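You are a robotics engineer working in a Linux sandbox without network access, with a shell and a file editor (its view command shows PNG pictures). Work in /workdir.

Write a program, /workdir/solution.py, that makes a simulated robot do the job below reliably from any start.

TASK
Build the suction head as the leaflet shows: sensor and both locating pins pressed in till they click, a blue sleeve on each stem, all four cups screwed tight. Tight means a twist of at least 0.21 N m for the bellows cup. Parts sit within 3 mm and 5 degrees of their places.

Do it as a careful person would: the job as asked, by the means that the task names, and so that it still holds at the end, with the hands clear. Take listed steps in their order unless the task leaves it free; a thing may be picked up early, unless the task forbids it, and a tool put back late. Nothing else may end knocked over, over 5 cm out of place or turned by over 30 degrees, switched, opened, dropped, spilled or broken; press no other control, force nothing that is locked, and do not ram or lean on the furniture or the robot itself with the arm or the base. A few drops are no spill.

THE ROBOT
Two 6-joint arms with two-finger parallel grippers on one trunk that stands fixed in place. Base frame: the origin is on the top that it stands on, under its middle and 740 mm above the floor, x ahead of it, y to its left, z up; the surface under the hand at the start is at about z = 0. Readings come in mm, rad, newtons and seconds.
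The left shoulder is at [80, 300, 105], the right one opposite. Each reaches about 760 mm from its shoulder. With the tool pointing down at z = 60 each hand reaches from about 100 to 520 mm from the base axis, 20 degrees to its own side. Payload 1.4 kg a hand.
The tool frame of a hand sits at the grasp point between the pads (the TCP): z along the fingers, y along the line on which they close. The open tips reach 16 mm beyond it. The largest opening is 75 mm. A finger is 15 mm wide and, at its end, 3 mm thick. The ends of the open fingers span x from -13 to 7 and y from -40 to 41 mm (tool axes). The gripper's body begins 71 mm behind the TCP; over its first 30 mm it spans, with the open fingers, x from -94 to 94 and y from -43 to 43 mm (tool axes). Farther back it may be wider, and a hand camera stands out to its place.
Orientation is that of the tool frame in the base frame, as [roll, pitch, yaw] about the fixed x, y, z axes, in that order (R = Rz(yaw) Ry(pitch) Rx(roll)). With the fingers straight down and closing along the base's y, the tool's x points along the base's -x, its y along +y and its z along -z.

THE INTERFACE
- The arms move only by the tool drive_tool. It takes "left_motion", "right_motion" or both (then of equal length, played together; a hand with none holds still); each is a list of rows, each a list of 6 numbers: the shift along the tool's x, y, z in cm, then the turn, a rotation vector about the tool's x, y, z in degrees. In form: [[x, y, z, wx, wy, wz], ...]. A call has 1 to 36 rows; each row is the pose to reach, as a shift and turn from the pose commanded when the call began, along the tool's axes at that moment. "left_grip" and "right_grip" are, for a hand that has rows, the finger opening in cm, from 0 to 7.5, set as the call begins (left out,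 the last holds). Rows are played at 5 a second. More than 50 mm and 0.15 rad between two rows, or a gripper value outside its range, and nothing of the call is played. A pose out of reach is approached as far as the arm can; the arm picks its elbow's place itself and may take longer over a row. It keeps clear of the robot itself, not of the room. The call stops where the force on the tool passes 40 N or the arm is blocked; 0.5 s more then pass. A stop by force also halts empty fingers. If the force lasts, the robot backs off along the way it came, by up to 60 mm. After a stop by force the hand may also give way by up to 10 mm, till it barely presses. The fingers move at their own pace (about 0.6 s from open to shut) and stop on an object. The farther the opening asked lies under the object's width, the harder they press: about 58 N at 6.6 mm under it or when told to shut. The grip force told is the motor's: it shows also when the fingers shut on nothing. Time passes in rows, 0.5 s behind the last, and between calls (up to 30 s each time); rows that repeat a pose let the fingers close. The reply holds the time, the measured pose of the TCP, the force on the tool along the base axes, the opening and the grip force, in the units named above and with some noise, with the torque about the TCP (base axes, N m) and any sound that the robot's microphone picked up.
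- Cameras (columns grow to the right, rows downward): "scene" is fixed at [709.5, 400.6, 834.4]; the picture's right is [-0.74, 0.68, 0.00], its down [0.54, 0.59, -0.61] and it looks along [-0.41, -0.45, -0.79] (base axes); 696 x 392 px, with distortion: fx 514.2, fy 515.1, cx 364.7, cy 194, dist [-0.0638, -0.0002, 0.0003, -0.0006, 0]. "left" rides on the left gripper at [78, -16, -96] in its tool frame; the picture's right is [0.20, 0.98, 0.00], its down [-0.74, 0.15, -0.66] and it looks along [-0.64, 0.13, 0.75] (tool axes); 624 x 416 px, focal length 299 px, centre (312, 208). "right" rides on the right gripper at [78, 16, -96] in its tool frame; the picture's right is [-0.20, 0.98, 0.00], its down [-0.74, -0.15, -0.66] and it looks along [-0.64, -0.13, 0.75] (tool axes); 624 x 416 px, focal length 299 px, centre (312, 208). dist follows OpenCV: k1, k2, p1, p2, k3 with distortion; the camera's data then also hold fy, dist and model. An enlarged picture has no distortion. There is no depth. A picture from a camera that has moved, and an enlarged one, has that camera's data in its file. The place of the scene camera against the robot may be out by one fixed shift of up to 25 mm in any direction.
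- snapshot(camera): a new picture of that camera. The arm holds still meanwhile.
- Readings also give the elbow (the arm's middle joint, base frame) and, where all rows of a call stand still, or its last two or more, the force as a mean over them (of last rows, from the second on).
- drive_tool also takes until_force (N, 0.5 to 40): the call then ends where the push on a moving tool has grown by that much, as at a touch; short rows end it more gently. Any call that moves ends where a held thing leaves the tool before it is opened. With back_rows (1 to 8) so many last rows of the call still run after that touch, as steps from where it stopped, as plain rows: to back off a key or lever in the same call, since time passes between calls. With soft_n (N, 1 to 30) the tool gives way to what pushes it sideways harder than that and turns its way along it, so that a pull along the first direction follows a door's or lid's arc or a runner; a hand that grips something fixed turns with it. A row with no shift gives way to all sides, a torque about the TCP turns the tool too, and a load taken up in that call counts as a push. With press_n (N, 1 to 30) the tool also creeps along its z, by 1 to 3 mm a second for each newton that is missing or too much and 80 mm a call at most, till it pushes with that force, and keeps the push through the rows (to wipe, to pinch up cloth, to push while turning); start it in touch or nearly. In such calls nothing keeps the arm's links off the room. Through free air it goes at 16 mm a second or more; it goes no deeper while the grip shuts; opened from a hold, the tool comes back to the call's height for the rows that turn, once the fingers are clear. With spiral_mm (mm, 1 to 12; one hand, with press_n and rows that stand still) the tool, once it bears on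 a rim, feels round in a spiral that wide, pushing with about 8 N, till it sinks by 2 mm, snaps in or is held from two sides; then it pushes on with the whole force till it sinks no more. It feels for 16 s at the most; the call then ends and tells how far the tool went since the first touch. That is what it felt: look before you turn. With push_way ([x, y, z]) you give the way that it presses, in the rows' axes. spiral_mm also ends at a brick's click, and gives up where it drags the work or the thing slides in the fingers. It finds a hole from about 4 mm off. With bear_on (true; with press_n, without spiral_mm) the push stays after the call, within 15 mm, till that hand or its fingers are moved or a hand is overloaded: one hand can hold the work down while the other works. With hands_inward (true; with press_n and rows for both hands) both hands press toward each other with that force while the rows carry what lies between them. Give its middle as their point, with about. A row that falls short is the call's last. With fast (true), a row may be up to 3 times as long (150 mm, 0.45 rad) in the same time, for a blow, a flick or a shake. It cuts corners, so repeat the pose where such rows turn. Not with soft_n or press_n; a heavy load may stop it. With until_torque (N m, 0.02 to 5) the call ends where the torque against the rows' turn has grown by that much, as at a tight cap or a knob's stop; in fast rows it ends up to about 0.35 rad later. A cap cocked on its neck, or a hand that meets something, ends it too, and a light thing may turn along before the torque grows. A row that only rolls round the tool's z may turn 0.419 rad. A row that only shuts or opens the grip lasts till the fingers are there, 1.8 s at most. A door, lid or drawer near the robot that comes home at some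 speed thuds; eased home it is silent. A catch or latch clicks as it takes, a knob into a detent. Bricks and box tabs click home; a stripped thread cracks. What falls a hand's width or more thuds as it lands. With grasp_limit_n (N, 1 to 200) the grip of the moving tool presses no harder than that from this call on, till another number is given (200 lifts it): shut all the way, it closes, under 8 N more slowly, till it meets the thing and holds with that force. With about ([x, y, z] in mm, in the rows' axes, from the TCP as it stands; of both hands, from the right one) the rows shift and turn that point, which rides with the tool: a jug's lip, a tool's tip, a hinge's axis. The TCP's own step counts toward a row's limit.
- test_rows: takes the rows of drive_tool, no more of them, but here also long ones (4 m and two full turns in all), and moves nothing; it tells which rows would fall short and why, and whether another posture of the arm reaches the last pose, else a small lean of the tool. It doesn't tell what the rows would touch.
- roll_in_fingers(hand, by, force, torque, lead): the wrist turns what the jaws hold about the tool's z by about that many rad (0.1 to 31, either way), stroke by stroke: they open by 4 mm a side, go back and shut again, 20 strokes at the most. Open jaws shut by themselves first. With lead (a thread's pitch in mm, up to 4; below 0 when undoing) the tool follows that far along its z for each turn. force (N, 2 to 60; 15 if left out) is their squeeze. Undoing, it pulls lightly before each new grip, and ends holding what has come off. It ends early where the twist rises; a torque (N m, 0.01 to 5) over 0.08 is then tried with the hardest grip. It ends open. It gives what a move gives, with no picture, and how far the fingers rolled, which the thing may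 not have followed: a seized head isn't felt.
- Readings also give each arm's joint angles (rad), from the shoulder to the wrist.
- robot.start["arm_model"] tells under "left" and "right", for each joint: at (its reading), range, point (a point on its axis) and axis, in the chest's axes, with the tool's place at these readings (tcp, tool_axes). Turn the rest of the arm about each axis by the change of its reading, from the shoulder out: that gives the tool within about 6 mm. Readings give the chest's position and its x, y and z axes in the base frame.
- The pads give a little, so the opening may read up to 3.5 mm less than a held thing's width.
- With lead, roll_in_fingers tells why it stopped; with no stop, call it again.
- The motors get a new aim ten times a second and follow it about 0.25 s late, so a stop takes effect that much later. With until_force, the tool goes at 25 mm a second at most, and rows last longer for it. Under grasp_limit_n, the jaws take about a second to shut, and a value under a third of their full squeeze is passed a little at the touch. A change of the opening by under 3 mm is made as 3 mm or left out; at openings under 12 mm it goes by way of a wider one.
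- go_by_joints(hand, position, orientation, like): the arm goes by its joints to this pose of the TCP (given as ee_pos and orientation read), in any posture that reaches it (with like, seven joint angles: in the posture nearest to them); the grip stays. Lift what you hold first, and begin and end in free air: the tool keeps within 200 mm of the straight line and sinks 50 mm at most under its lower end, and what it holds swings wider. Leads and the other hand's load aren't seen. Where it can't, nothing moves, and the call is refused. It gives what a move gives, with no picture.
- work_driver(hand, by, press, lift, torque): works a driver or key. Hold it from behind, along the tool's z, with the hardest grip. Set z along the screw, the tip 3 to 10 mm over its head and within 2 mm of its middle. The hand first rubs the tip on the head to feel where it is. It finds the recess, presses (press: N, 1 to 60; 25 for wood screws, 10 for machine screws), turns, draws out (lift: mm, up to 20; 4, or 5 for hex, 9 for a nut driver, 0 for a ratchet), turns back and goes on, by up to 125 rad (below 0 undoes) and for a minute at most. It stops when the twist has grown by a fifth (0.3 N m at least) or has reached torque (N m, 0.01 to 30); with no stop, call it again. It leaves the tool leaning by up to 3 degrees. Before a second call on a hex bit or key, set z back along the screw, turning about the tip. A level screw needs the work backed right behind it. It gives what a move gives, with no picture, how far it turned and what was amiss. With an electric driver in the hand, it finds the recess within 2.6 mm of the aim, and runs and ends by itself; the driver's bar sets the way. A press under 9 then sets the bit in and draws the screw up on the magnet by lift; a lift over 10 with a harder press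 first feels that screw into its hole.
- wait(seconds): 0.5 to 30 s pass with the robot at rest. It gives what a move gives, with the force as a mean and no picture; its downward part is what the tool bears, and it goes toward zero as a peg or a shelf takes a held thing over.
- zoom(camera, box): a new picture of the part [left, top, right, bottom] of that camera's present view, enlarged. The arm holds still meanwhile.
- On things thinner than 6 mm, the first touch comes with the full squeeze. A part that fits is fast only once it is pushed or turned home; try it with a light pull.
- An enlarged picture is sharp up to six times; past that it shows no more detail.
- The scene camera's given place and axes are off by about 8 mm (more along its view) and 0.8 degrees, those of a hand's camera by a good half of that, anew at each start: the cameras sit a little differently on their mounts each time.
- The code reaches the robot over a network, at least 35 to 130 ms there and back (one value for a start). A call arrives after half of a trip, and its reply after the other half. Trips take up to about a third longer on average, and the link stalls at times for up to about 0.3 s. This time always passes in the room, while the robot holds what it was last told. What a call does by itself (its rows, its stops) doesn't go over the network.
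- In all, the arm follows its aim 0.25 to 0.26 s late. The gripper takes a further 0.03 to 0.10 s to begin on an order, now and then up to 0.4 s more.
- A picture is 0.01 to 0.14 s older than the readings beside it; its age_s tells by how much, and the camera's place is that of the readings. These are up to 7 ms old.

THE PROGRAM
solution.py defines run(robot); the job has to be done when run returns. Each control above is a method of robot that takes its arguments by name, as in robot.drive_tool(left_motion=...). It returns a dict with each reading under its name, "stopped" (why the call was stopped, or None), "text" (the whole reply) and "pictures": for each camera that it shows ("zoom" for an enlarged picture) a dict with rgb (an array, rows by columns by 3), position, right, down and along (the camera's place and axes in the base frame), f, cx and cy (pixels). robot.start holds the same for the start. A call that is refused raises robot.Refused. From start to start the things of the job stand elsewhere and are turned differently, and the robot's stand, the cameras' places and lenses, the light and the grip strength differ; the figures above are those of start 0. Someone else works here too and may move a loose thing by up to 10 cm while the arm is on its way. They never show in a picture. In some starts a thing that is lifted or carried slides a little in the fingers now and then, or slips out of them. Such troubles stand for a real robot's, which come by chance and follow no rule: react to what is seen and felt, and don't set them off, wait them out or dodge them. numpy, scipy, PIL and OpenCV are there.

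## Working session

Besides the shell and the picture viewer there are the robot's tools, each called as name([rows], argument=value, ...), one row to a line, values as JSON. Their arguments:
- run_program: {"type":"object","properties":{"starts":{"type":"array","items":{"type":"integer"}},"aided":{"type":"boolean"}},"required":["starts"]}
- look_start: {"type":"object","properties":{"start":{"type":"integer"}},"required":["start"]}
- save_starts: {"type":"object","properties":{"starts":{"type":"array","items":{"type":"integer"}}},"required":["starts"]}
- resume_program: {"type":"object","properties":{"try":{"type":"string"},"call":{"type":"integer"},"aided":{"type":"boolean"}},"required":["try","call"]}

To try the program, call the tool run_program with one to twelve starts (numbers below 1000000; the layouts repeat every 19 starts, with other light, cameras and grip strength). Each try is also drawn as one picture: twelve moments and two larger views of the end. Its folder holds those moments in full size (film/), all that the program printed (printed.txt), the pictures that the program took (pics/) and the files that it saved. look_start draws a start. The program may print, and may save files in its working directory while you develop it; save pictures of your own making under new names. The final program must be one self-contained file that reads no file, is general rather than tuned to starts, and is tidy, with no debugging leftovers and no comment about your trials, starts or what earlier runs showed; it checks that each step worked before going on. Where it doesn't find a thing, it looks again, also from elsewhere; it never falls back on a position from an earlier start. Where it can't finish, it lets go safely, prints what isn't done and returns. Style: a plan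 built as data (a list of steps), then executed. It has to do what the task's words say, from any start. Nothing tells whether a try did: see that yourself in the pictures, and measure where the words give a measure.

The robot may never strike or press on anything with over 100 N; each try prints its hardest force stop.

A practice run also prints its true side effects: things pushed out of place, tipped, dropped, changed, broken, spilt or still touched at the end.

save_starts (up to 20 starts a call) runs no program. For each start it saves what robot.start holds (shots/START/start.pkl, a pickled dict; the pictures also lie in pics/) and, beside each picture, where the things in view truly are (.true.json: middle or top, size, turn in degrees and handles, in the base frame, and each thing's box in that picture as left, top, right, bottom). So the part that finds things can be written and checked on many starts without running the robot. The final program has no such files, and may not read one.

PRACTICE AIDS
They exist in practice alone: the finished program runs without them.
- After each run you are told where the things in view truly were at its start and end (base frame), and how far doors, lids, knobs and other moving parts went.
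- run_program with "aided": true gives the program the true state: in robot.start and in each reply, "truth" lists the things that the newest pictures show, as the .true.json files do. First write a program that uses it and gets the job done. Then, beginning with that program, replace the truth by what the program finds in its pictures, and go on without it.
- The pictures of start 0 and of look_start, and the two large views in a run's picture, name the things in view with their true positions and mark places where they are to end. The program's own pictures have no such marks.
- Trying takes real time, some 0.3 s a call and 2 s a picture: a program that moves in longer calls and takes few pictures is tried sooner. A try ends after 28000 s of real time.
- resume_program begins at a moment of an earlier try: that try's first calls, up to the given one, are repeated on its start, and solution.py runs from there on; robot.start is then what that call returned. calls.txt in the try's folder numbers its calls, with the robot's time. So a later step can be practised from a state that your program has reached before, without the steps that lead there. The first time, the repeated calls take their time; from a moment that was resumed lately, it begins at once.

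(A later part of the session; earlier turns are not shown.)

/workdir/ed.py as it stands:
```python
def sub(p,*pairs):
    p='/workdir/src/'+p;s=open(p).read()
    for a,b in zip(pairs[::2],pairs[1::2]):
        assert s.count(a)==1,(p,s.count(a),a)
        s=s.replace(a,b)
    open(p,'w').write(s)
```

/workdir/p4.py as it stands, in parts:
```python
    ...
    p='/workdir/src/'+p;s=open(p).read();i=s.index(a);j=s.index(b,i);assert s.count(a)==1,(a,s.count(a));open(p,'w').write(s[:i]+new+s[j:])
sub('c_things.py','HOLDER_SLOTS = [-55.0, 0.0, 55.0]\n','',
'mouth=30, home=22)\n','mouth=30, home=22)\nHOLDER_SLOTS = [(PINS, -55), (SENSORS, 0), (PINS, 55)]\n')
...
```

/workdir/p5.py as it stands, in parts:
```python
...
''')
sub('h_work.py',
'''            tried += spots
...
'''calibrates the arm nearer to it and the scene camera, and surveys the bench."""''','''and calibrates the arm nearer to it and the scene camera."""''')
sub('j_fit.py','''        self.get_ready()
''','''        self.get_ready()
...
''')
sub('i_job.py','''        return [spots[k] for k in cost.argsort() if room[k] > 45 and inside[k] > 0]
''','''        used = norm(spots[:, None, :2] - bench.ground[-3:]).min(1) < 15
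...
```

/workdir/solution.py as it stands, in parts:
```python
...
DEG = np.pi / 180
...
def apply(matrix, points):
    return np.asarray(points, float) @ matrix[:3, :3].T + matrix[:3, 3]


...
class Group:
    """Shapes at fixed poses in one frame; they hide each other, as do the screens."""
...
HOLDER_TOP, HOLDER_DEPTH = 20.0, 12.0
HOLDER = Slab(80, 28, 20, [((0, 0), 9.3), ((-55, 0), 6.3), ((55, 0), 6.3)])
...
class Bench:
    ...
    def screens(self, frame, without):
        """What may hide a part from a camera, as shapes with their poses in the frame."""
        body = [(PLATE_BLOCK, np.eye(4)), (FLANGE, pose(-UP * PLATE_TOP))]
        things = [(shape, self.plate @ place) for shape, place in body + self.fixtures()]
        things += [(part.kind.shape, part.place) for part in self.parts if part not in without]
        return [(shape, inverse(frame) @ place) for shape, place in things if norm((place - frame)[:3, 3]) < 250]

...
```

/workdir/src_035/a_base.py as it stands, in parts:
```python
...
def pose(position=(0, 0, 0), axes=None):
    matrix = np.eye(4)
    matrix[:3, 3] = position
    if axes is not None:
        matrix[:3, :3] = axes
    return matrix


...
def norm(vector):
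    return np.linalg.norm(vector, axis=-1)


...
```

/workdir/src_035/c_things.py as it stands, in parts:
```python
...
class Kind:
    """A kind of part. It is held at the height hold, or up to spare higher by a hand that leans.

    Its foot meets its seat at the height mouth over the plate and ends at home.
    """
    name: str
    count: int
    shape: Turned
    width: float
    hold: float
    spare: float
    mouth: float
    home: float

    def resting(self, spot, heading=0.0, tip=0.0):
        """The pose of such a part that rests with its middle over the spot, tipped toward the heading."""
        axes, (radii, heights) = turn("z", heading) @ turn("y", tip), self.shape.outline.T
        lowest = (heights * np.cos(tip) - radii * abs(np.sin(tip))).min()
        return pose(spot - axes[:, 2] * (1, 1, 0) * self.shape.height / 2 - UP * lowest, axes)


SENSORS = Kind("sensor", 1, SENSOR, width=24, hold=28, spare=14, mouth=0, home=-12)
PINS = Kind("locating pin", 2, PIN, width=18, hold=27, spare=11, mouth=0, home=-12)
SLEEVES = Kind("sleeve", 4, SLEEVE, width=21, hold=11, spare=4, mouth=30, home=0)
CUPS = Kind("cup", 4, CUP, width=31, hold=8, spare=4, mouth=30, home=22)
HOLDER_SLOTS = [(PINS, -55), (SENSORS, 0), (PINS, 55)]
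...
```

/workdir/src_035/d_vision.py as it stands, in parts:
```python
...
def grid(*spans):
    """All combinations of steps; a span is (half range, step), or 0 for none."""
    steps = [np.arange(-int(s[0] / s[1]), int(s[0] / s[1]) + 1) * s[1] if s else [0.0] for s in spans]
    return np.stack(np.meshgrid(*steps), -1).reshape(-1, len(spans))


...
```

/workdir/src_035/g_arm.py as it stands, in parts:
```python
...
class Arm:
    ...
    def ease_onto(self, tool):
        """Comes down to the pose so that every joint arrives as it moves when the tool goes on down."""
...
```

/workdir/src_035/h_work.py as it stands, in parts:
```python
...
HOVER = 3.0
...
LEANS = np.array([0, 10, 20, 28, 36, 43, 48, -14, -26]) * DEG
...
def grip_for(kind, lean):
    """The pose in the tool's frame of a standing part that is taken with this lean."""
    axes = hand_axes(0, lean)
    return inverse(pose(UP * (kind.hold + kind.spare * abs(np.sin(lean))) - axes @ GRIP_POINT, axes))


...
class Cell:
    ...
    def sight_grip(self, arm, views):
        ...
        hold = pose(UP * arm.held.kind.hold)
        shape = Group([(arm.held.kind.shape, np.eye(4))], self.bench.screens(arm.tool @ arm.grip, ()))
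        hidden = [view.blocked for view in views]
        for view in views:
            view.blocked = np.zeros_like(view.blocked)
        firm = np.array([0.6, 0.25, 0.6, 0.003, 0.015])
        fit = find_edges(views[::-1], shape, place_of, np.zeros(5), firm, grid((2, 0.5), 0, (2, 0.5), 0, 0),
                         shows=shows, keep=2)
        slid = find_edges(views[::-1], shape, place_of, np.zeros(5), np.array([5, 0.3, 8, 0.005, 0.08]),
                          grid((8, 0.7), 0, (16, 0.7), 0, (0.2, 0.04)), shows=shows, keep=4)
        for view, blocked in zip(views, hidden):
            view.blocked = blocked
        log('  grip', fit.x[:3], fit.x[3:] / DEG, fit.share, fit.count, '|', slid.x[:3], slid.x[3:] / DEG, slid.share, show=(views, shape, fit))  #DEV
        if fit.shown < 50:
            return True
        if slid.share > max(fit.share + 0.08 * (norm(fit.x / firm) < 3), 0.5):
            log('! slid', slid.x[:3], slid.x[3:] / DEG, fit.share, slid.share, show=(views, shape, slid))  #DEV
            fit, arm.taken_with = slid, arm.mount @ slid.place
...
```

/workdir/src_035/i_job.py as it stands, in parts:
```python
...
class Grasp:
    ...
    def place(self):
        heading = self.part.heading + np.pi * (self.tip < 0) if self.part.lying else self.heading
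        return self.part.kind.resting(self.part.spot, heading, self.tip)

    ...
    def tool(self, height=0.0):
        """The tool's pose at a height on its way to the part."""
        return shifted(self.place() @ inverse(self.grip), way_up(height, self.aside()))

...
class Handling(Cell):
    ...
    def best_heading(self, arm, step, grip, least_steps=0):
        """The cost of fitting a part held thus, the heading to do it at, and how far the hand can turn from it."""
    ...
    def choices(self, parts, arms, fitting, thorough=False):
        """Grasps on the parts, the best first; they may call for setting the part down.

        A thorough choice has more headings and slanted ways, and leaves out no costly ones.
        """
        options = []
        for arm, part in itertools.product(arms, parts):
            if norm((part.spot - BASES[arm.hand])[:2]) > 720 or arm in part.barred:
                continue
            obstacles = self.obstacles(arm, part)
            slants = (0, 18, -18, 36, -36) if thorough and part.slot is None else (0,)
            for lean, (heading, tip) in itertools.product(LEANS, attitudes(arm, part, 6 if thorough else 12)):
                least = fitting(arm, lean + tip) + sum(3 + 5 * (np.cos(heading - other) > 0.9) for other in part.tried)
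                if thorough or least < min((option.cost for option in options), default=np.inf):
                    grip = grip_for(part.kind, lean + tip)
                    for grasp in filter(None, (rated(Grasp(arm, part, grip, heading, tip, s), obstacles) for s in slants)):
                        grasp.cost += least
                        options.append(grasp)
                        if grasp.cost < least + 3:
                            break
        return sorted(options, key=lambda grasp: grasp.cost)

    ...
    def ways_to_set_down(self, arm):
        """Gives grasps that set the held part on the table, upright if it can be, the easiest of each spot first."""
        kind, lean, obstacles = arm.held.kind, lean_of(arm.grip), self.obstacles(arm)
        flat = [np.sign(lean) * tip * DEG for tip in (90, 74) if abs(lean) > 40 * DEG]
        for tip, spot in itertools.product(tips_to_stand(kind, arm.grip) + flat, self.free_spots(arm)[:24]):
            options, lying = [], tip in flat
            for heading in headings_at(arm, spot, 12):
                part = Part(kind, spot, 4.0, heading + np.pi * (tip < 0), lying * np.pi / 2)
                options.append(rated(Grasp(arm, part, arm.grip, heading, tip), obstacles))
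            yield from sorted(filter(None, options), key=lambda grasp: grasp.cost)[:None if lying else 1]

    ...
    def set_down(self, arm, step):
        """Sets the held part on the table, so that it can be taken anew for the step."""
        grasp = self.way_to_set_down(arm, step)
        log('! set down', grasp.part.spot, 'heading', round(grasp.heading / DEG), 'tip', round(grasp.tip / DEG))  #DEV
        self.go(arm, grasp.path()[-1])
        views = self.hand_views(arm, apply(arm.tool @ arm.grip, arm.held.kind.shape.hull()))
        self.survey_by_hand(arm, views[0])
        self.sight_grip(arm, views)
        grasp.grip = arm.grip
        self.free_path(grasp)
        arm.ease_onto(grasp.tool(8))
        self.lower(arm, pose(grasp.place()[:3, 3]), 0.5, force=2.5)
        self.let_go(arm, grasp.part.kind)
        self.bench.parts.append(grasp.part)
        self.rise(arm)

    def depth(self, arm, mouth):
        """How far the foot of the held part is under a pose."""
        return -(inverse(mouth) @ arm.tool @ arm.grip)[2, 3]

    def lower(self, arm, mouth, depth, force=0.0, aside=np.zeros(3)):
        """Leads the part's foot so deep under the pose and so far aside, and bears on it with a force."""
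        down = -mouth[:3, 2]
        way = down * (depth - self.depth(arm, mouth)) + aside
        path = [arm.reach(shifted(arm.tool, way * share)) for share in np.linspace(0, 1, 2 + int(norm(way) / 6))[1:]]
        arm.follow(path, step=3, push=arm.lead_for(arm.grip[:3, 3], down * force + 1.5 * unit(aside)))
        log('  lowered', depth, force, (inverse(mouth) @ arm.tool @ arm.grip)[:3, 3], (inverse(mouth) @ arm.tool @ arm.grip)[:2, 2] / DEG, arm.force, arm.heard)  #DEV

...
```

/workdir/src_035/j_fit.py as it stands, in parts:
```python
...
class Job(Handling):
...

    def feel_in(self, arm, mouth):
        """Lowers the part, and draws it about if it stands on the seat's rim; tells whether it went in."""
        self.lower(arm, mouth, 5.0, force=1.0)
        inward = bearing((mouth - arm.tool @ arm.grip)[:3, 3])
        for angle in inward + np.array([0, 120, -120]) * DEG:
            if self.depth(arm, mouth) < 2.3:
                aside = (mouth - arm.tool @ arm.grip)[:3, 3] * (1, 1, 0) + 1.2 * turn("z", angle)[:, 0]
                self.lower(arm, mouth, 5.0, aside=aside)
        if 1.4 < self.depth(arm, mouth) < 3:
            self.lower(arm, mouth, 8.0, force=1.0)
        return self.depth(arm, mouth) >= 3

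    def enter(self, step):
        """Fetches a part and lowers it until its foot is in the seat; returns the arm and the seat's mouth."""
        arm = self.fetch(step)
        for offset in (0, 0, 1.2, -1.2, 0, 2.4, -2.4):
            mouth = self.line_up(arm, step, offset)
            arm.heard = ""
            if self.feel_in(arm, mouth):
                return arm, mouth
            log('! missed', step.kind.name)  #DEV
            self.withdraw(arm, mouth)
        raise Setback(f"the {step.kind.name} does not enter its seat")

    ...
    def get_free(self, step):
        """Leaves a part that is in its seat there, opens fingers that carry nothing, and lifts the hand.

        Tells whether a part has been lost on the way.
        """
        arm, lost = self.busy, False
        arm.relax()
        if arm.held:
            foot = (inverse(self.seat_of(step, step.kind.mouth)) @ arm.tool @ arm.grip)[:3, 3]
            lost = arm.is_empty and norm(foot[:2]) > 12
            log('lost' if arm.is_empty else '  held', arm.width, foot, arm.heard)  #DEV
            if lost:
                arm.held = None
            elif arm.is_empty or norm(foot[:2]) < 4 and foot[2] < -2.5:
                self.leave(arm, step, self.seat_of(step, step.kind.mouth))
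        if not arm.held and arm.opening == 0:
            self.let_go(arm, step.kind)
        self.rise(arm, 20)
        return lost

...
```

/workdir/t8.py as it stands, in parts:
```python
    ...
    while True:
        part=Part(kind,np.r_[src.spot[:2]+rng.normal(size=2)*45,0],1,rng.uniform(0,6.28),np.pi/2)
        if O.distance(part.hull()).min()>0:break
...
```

View /workdir/v/a.png

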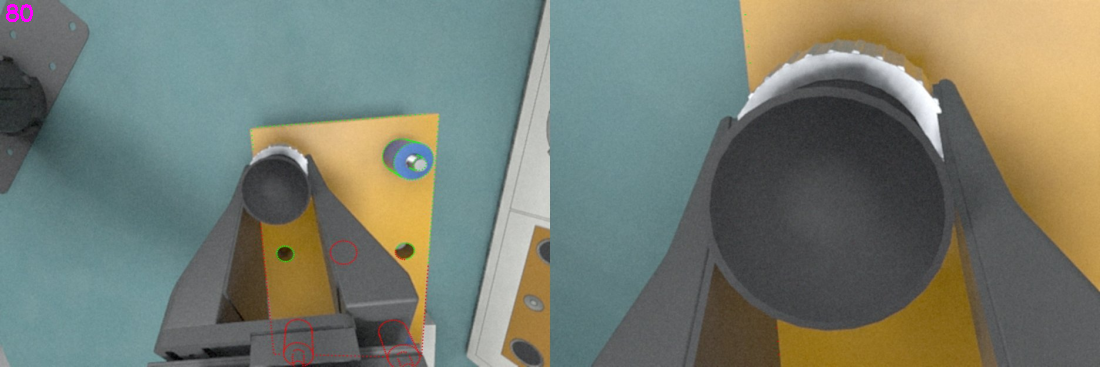

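```bash
cd /workdir && L=runs/036_start2/log.txt; grep -n "^\[2[4-6][0-9]\] cup" $L | cut -c1-120; awk -F'[][]' '$2>=286 && $2<=520' $L | grep -v "grip \|plate " | grep -B1 -A0 "lowered [58]\|missed" | grep -v "^--" | cut -c1-110 | head -60
```

```text
151:[243] cup right [ 63. -83.   0.] lean 0 tip 0 slant 0 heading 17 cost 3.62
[288]   lowered 5.00 1.00 [ 0.61 -0.32 -2.82] [-0.26 -0.09] [ 3.2 -1.3  5.4] 
[289]   lowered 8.00 1.00 [ 0.63 -0.18 -2.94] [-0.32 -0.09] [ 3.  -1.3  7.1] 
[289] ! missed cup
[310]   foot [ 0.13 -0.05  3.07] [0.   0.04]
[311]   lowered 5.00 1.00 [ 1.   -0.24 -2.47] [0.17 0.11] [ 1.2 -2.1  5.1] 
[312]   lowered 8.00 1.00 [ 1.19 -0.28 -2.74] [0.28 0.13] [ 2.4 -0.4  7.7] 
[312] ! missed cup
[337]   foot [-0.07 -1.39  2.91] [-0.04  0.16]
[340]   lowered 5.00 1.00 [-0.61 -0.46 -2.68] [0.05 0.25] [ 2.5 -1.7  3.6] 
[341]   lowered 8.00 1.00 [-0.35 -0.39 -2.85] [0.18 0.16] [ 3.3 -0.6  6.5] 
[341] ! missed cup
[362]   foot [-0.2  -0.76  3.33] [-0.05 -0.17]
[363]   lowered 5.00 1.00 [-0.17 -0.4   2.59] [ 0.28 -0.38] [ 1.8 -2.9  7.3] 
[364]   lowered 5.00 0.00 [0.2  0.63 2.15] [ 0.63 -0.74] [ 0.2 -3.1  5.6] 
[365]   lowered 5.00 0.00 [-1.32 -0.38  3.18] [ 1.3  -1.05] [ 3.5 -2.7  6.9] 
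[366]   lowered 5.00 0.00 [ 1.02 -0.52  2.32] [ 1.79 -1.66] [ 3.6 -0.9  7.8] 
[366] ! missed cup
[383]   foot [-0.33 -0.23  3.31] [0.11 0.24]
[384]   lowered 5.00 1.00 [ 0.69 -0.02 -2.52] [-0.07  0.31] [ 0.5 -0.2  3.7] 
[385]   lowered 8.00 1.00 [ 0.76  0.23 -2.72] [-0.05  0.21] [ 1.1 -0.7  6.9] 
[385] ! missed cup
[406]   foot [-0.35 -0.33  3.42] [0.02 0.25]
[407]   lowered 5.00 1.00 [-1.54 -0.6  -2.19] [0.41 0.33] [ 0.4 -1.   3.8] 
[408]   lowered 5.00 0.00 [ 0.43 -0.71 -2.41] [0.61 0.21] [-4.6  1.5  0.5] 
[409]   lowered 8.00 1.00 [-0.44 -0.97 -2.76] [0.84 0.26] [3.1 0.1 6.5] 
[409] ! missed cup
[418]   foot [ 0.02 -0.12  3.88] [0.2  0.25]
[419]   lowered 5.00 1.00 [0.12 0.59 2.61] [ 0.43 -0.08] [ 4.5 -2.1  7.8] 
[420]   lowered 5.00 0.00 [-0.11 -0.56  3.02] [ 1.05 -1.25] [ 3.  -0.7  6.6] 
[421]   lowered 5.00 0.00 [1.3  0.84 2.38] [ 1.73 -2.18] [ 0.1 -0.9  6.4] 
[422]   lowered 5.00 0.00 [-4.09  0.33  3.58] [ 3.15 -2.67] [ 2.7 -3.3  5.7] 
[422] ! missed cup
[437]   foot [0.42 0.3  4.75] [-0.21 -0.25]
[438]   lowered 5.00 1.00 [ 0.28 -0.21 -2.33] [-0.2   0.02] [ 3.3 -1.4  5.5] 
[439]   lowered 8.00 1.00 [ 0.4  -0.18 -2.51] [-0.09  0.05] [ 3.7 -2.1  6.7] 
[439] ! missed cup
[456]   foot [ 0.38 -0.37  2.6 ] [-0.07  0.06]
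[457]   lowered 5.00 1.00 [ 0.44 -0.07 -2.56] [0.02 0.18] [ 1.2 -1.4  4.6] 
[458]   lowered 8.00 1.00 [ 0.52  0.01 -2.77] [0.02 0.19] [ 1.2 -1.7  6.1] 
[458] ! missed cup
[479]   foot [ 0.02 -0.6   2.53] [0.15 0.33]
[480]   lowered 5.00 1.00 [-0.5  -0.67 -1.93] [0.32 0.37] [ 1.7 -0.1  2.9] 
[481]   lowered 5.00 0.00 [ 1.26 -0.41 -2.14] [0.22 0.28] [-2.5 -0.4  0.3] 
[482]   lowered 5.00 0.00 [-1.31 -0.05 -1.27] [0.34 0.24] [ 3.9 -1.7  0.8] 
[483]   lowered 5.00 0.00 [ 0.85 -1.36 -2.07] [0.21 0.36] [0.6 3.8 2.1] 
[484]   lowered 8.00 1.00 [ 0.47 -0.95 -2.22] [0.45 0.3 ] [3.1 1.8 7.1] 
[484] ! missed cup
[505]   foot [0.43 0.4  3.38] [ 0.06 -0.07]
[506]   lowered 5.00 1.00 [0.77 0.53 2.18] [ 0.09 -0.23] [ 3.5 -1.5  7. ] 
[507]   lowered 5.00 0.00 [ 0.42 -0.12  2.38] [-0.51 -1.38] [ 3.1 -3.1  4.3] 
[508]   lowered 5.00 0.00 [ 3.28 -0.6  -2.49] [-0.95 -1.2 ] [2.1 1.4 3. ] 
[509]   lowered 8.00 1.00 [ 3.4  -0.26 -2.57] [-0.83 -1.28] [ 2.1 -0.2  4.8] 
[509] ! missed cup
```

```bash
cd /workdir && cat > p6.py <<'E'
from ed import sub
sub('c_things.py',
'''    Its foot meets its seat at the height mouth over the plate and ends at home.
''','''    Its foot meets its seat at the height mouth over the plate, is surely in it at the depth bite, and ends at home.
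''','''    mouth: float
''','''    mouth: float
    bite: float
''','spare=14, mouth=0,','spare=14, mouth=0, bite=3,','spare=11, mouth=0,','spare=11, mouth=0, bite=3,',
'hold=11, spare=4, mouth=30,','hold=11, spare=4, mouth=30, bite=3,','hold=8, spare=4, mouth=30,','hold=8, spare=4, mouth=30, bite=2,')
sub('j_fit.py',
'''    def feel_in(self, arm, mouth):''','''    def feel_in(self, arm, mouth, bite):''',
'''self.depth(arm, mouth) < 2.3:''','''self.depth(arm, mouth) < bite - 0.7:''',
'''        if 1.4 < self.depth(arm, mouth) < 3:''','''        if bite - 1.6 < self.depth(arm, mouth) < bite:''',
'''        return self.depth(arm, mouth) >= 3''','''        return self.depth(arm, mouth) >= bite''',
'''self.feel_in(arm, mouth):''','''self.feel_in(arm, mouth, step.kind.bite):''',
'''norm(foot[:2]) < 4 and foot[2] < -2.5:''','''norm(foot[:2]) < 4 and foot[2] < 0.5 - step.kind.bite:''')
sub('i_job.py',
'''        arm.ease_onto(grasp.tool(8))
        self.lower(arm, pose(grasp.place()[:3, 3]), 0.5, force=2.5)
''','''        with suppress(Stop):  # a part that hangs lower than is known touches down early
            arm.ease_onto(grasp.tool(8))
            self.lower(arm, pose(grasp.place()[:3, 3]), 0.5, force=2.5)
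''')
sub('h_work.py',
'''grid((8, 0.7), 0, (16, 0.7), 0, (0.2, 0.04)), shows=shows, keep=4)''','''grid((8, 0.7), 0, (17, 0.7), 0, (0.2, 0.04)) - (0, 0, 8, 0, 0), shows=shows, keep=4)''',
'np.array([5, 0.3, 8, 0.005, 0.08])','np.array([5, 0.3, 10, 0.005, 0.08])')
E
python p6.py; python build.py dv.py; cat t3.py | head -30; sed -i 's/np.pi\/2)$/TIP)/; s/^names=/import os;TIP=float(os.environ.get("TIP",90))*DEG\nnames=/' t8.py; TIP=180 timeout 500 python t8.py c 0 0 1 2 3 5 6 | cut -c1-150
```

```text
from dev import *
from maps import things
import time,types
def world(s):
    d=pickle.load(open(f'shots/{s}/start.pkl','rb'));J=Job(types.SimpleNamespace(start=d));B=J.bench
    v=View(d['pictures']['scene']);J.block_robot(v,J.arms,5);B.find_plate(v);T={(t['name'],tuple(np.round(np.array(t['centre'])/8))):t for t in things(s)+things(s+19)}.values();B.doubt=0
    for t in T:
        k={'spacer sleeve':SLEEVES,'bellows cup':CUPS}.get(t['name'])
        if k and all(norm(p.spot[:2]-t['centre'][:2])>15 for p in B.parts):B.parts.append(Part(k,np.r_[t['centre'][:2],0.],5))
    pins=[np.array(t['centre']) for t in T if t['name']=='locating pin'];sen=[np.array(t['centre']) for t in T if t['name']=='part sensor'][0]
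    B.set_holder(flat_pose(*sen[:2],bearing(pins[0]-sen),20),1)
    e=[t for t in T if t['name']=='leaflet']
    if e: sh=np.r_[np.array(e[0]['centre'][:2])-B.leaflet[:2,3],0];B.leaflet=shifted(B.leaflet,sh);B.plate=shifted(B.plate,sh*.8)
    B.set_walls(np.vstack([a.balls() for a in J.arms]));J.homes={a:J.find_home(a) for a in J.arms}
    for a in J.arms:a.read=J.homes[a]
    main=min(J.arms,key=lambda a:norm(B.plate[:3,3]-BASES[a.hand]));main.sightings=[1]
    return J,B,main
if __name__=='__main__':
  for s in [int(a) for a in sys.argv[1:]] or range(19):
    J,B,main=world(s);o=[];t0=time.time()
    for st in PLAN[1:]:
        g=J.choose(st)
        if not g:o.append('NONE' if any(p.kind is st.kind for p in B.parts) else '-')
        else:
            c,h,sp=J.best_heading(g.arm,st,g.grip);g.arm.sightings=[1]
            o.append(f"{g.arm.hand[0]}{lean_of(g.grip)/DEG:.0f}"+(f's{g.slant}' if g.slant else '')+f":{g.cost:.0f}/{c:.0f}"+(f'({sp/DEG:.0f})' if sp else ''));B.parts.remove(g.part)
        B.built[st.key]=st.kind.home
    print(s,' '.join(o),f'{time.time()-t0:.0f}s',flush=True)
0 [ 81. 101.] 6 r-132:64/inf NOPLACE 5s
0 [197. 153.] 262 r-132:64/inf NOPLACE 3s
1 [ 179. -604.] 294 r-132:64/inf NOPLACE 2s
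1 [  72. -446.] 263 r154:68/inf NOPLACE 2s
2 [ 41. -80.] 108 r154:68/inf NOPLACE 8s
2 [ 409. -406.] 241 r-132:64/inf NOPLACE 3s
3 [ 101. -143.] 359 l-132:64/inf NOPLACE 5s
3 [ 72. -82.] 248 l-132:64/inf NOPLACE 7s
5 [ 465. -455.] 260 r-132:64/inf NOPLACE 2s
5 [ 490. -477.] 320 r-132:64/inf NOPLACE 2s
6 [ 530. -513.] 116 r-132:64/inf NOPLACE 2s
6 [ 586. -387.] 141 r-132:64/inf NOPLACE 2s
0.0
```

```bash
cd /workdir && python - <<'E'
from ed import sub
sub('i_job.py','for tip in (90, 74) if','for tip in (90, 74, 106, 118) if')
E
python build.py dv.py; TIP=180 timeout 550 python t8.py c 0 0 1 2 3 5 6 | cut -c1-150
```

```text
0 [ 81. 101.] 6 r-132:64/inf down-106 r-42:19/9 7s
0 [197. 153.] 262 r-132:64/inf down-106 r-42:18/8 5s
1 [ 179. -604.] 294 r-132:64/inf down-106 r-42:20/11 3s
1 [  72. -446.] 263 r154:68/inf down106 r76:26/12 3s
2 [ 41. -80.] 108 r154:68/inf down106 l64:30/12 10s
2 [ 409. -406.] 241 r-132:64/inf down-106 r-42:16/7 4s
3 [ 101. -143.] 359 l-132:64/inf down-106 l-62:26/14 6s
3 [ 72. -82.] 248 l-132:64/inf down-106 l-42:16/7 8s
5 [ 465. -455.] 260 r-132:64/inf down-106 r-42:22/13 4s
5 [ 490. -477.] 320 r-132:64/inf down-106 r-42:22/13 3s
6 [ 530. -513.] 116 r-132:64/inf down-106 r64:21/7 3s
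6 [ 586. -387.] 141 r-132:64/inf down-106 r64:25/11 3s
1.0
```

```bash
cd /workdir && python - <<'E'
from ed import sub
sub('i_job.py','for tip in (90, 74, 106, 118) if','for tip in (90, 74, 106) if')
E
python build.py final; python lint.py; awk 'length>120{print FILENAME": "FNR": "$0}' solution.py; python build.py dv.py; for k in c v; do timeout 250 python t8.py $k 1 0 1 2 3 5 6 7 9 | cut -c1-110 | grep -v "^[0-9]* .*/[0-9]* [0-9]*s$"; done
```

```text
undefined []
unused ['run']
unknown attrs []
lines 2421 long 5
solution.py: 1673:         group = Group([(HOLDER, np.eye(4))] + [(part.kind.shape, pose((part.slot, 0, -HOLDER_DEPTH))) for part in stock],
solution.py: 1676:                          np.array([reach, reach, 1.2, 0.08]), grid((reach, 1), (reach, 1), (3, 3), (0.004 * reach, 0.02)),
solution.py: 1901:                     for grasp in filter(None, (rated(Grasp(arm, part, grip, heading, tip, s), obstacles) for s in slants)):
solution.py: 2163:             if 0 < foot[2, 3] < HOVER + 3 and norm(foot[:2, 3]) < 0.4 + 0.12 * attempt and norm(foot[:2, 2]) < 1.2 * DEG:
solution.py: 2201:         ways = [(self.best_heading(arm, step, grip_for(kind, lean), 4), arm, lean) for arm in self.arms for lean in LEANS]
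0 [636. -83.] 147 NONE 0s
2 [  52. -101.] 94 NONE 1s
5 [ 364. -320.] 330 NONE 1s
6 [  15. -104.] 94 NONE 1s
0.75
3 [198.  61.] 42 NONE 1s
6 [305. -94.] 94 NONE 1s
0.875
```

```bash
cd /workdir && cat > p7.py <<'E'
from ed import sub
sub('h_work.py',
'''        group = Group([(HOLDER, np.eye(4))] + [(part.kind.shape, pose((part.slot, 0, -HOLDER_DEPTH))) for part in stock],
                      bench.screens(bench.holder, stock))
''','''        members = [(part.kind.shape, pose((part.slot, 0, -HOLDER_DEPTH))) for part in stock]
        group = Group([(HOLDER, np.eye(4))] + members, bench.screens(bench.holder, stock))
        trials = grid((reach, 1), (reach, 1), (3, 3), (0.004 * reach, 0.02))
''',
'''                         np.array([reach, reach, 1.2, 0.08]), grid((reach, 1), (reach, 1), (3, 3), (0.004 * reach, 0.02)),
                         shows=lambda points: apply(camera, points)[:, 2] > 0)
''','''                         np.array([reach, reach, 1.2, 0.08]), trials, shows=lambda at: apply(camera, at)[:, 2] > 0)
''')
sub('i_job.py',
'''                    grip = grip_for(part.kind, lean + tip)
                    for grasp in filter(None, (rated(Grasp(arm, part, grip, heading, tip, s), obstacles) for s in slants)):
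''','''                    grasps = (Grasp(arm, part, grip_for(part.kind, lean + tip), heading, tip, s) for s in slants)
                    for grasp in filter(None, (rated(grasp, obstacles) for grasp in grasps)):
''')
sub('j_fit.py',
'''            if 0 < foot[2, 3] < HOVER + 3 and norm(foot[:2, 3]) < 0.4 + 0.12 * attempt and norm(foot[:2, 2]) < 1.2 * DEG:
''','''            aside, tilt, height = norm(foot[:2, 3]), norm(foot[:2, 2]), foot[2, 3]
            if aside < 0.4 + 0.12 * attempt and tilt < 1.2 * DEG and 0 < height < HOVER + 3:
''',
'''        ways = [(self.best_heading(arm, step, grip_for(kind, lean), 4), arm, lean) for arm in self.arms for lean in LEANS]
''','''        ways = [(self.best_heading(arm, step, grip_for(kind, lean), 4), arm, lean)
                for arm, lean in itertools.product(self.arms, LEANS)]
''')
E
python p7.py; python build.py final; python lint.py; grep -n "#" solution.py | grep -v "# ---" | cut -c1-150; python build.py dv.py
```

```text
undefined []
unused ['run']
unknown attrs []
lines 2423 long 0
499:# A posture is six angles: swing, shoulder, elbow, wrist pitch, wrist tilt, roll.
705:    # A mark is (feature, points of a thing, weight): what the picture has to show at these points.
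1069:# What calibration finds: the joints' offsets, the tool's residual pose, and how the whole arm is
1070:# shifted and turned about the place that its TCP has in the reference posture.
1171:    # -- moving
1270:    # -- looking
1351:    # -- getting about
1408:    # -- looking round
1576:    # -- measuring
2069:        with suppress(Stop):  # a part that hangs lower than is known touches down early
2325:    # -- going on after a setback
```

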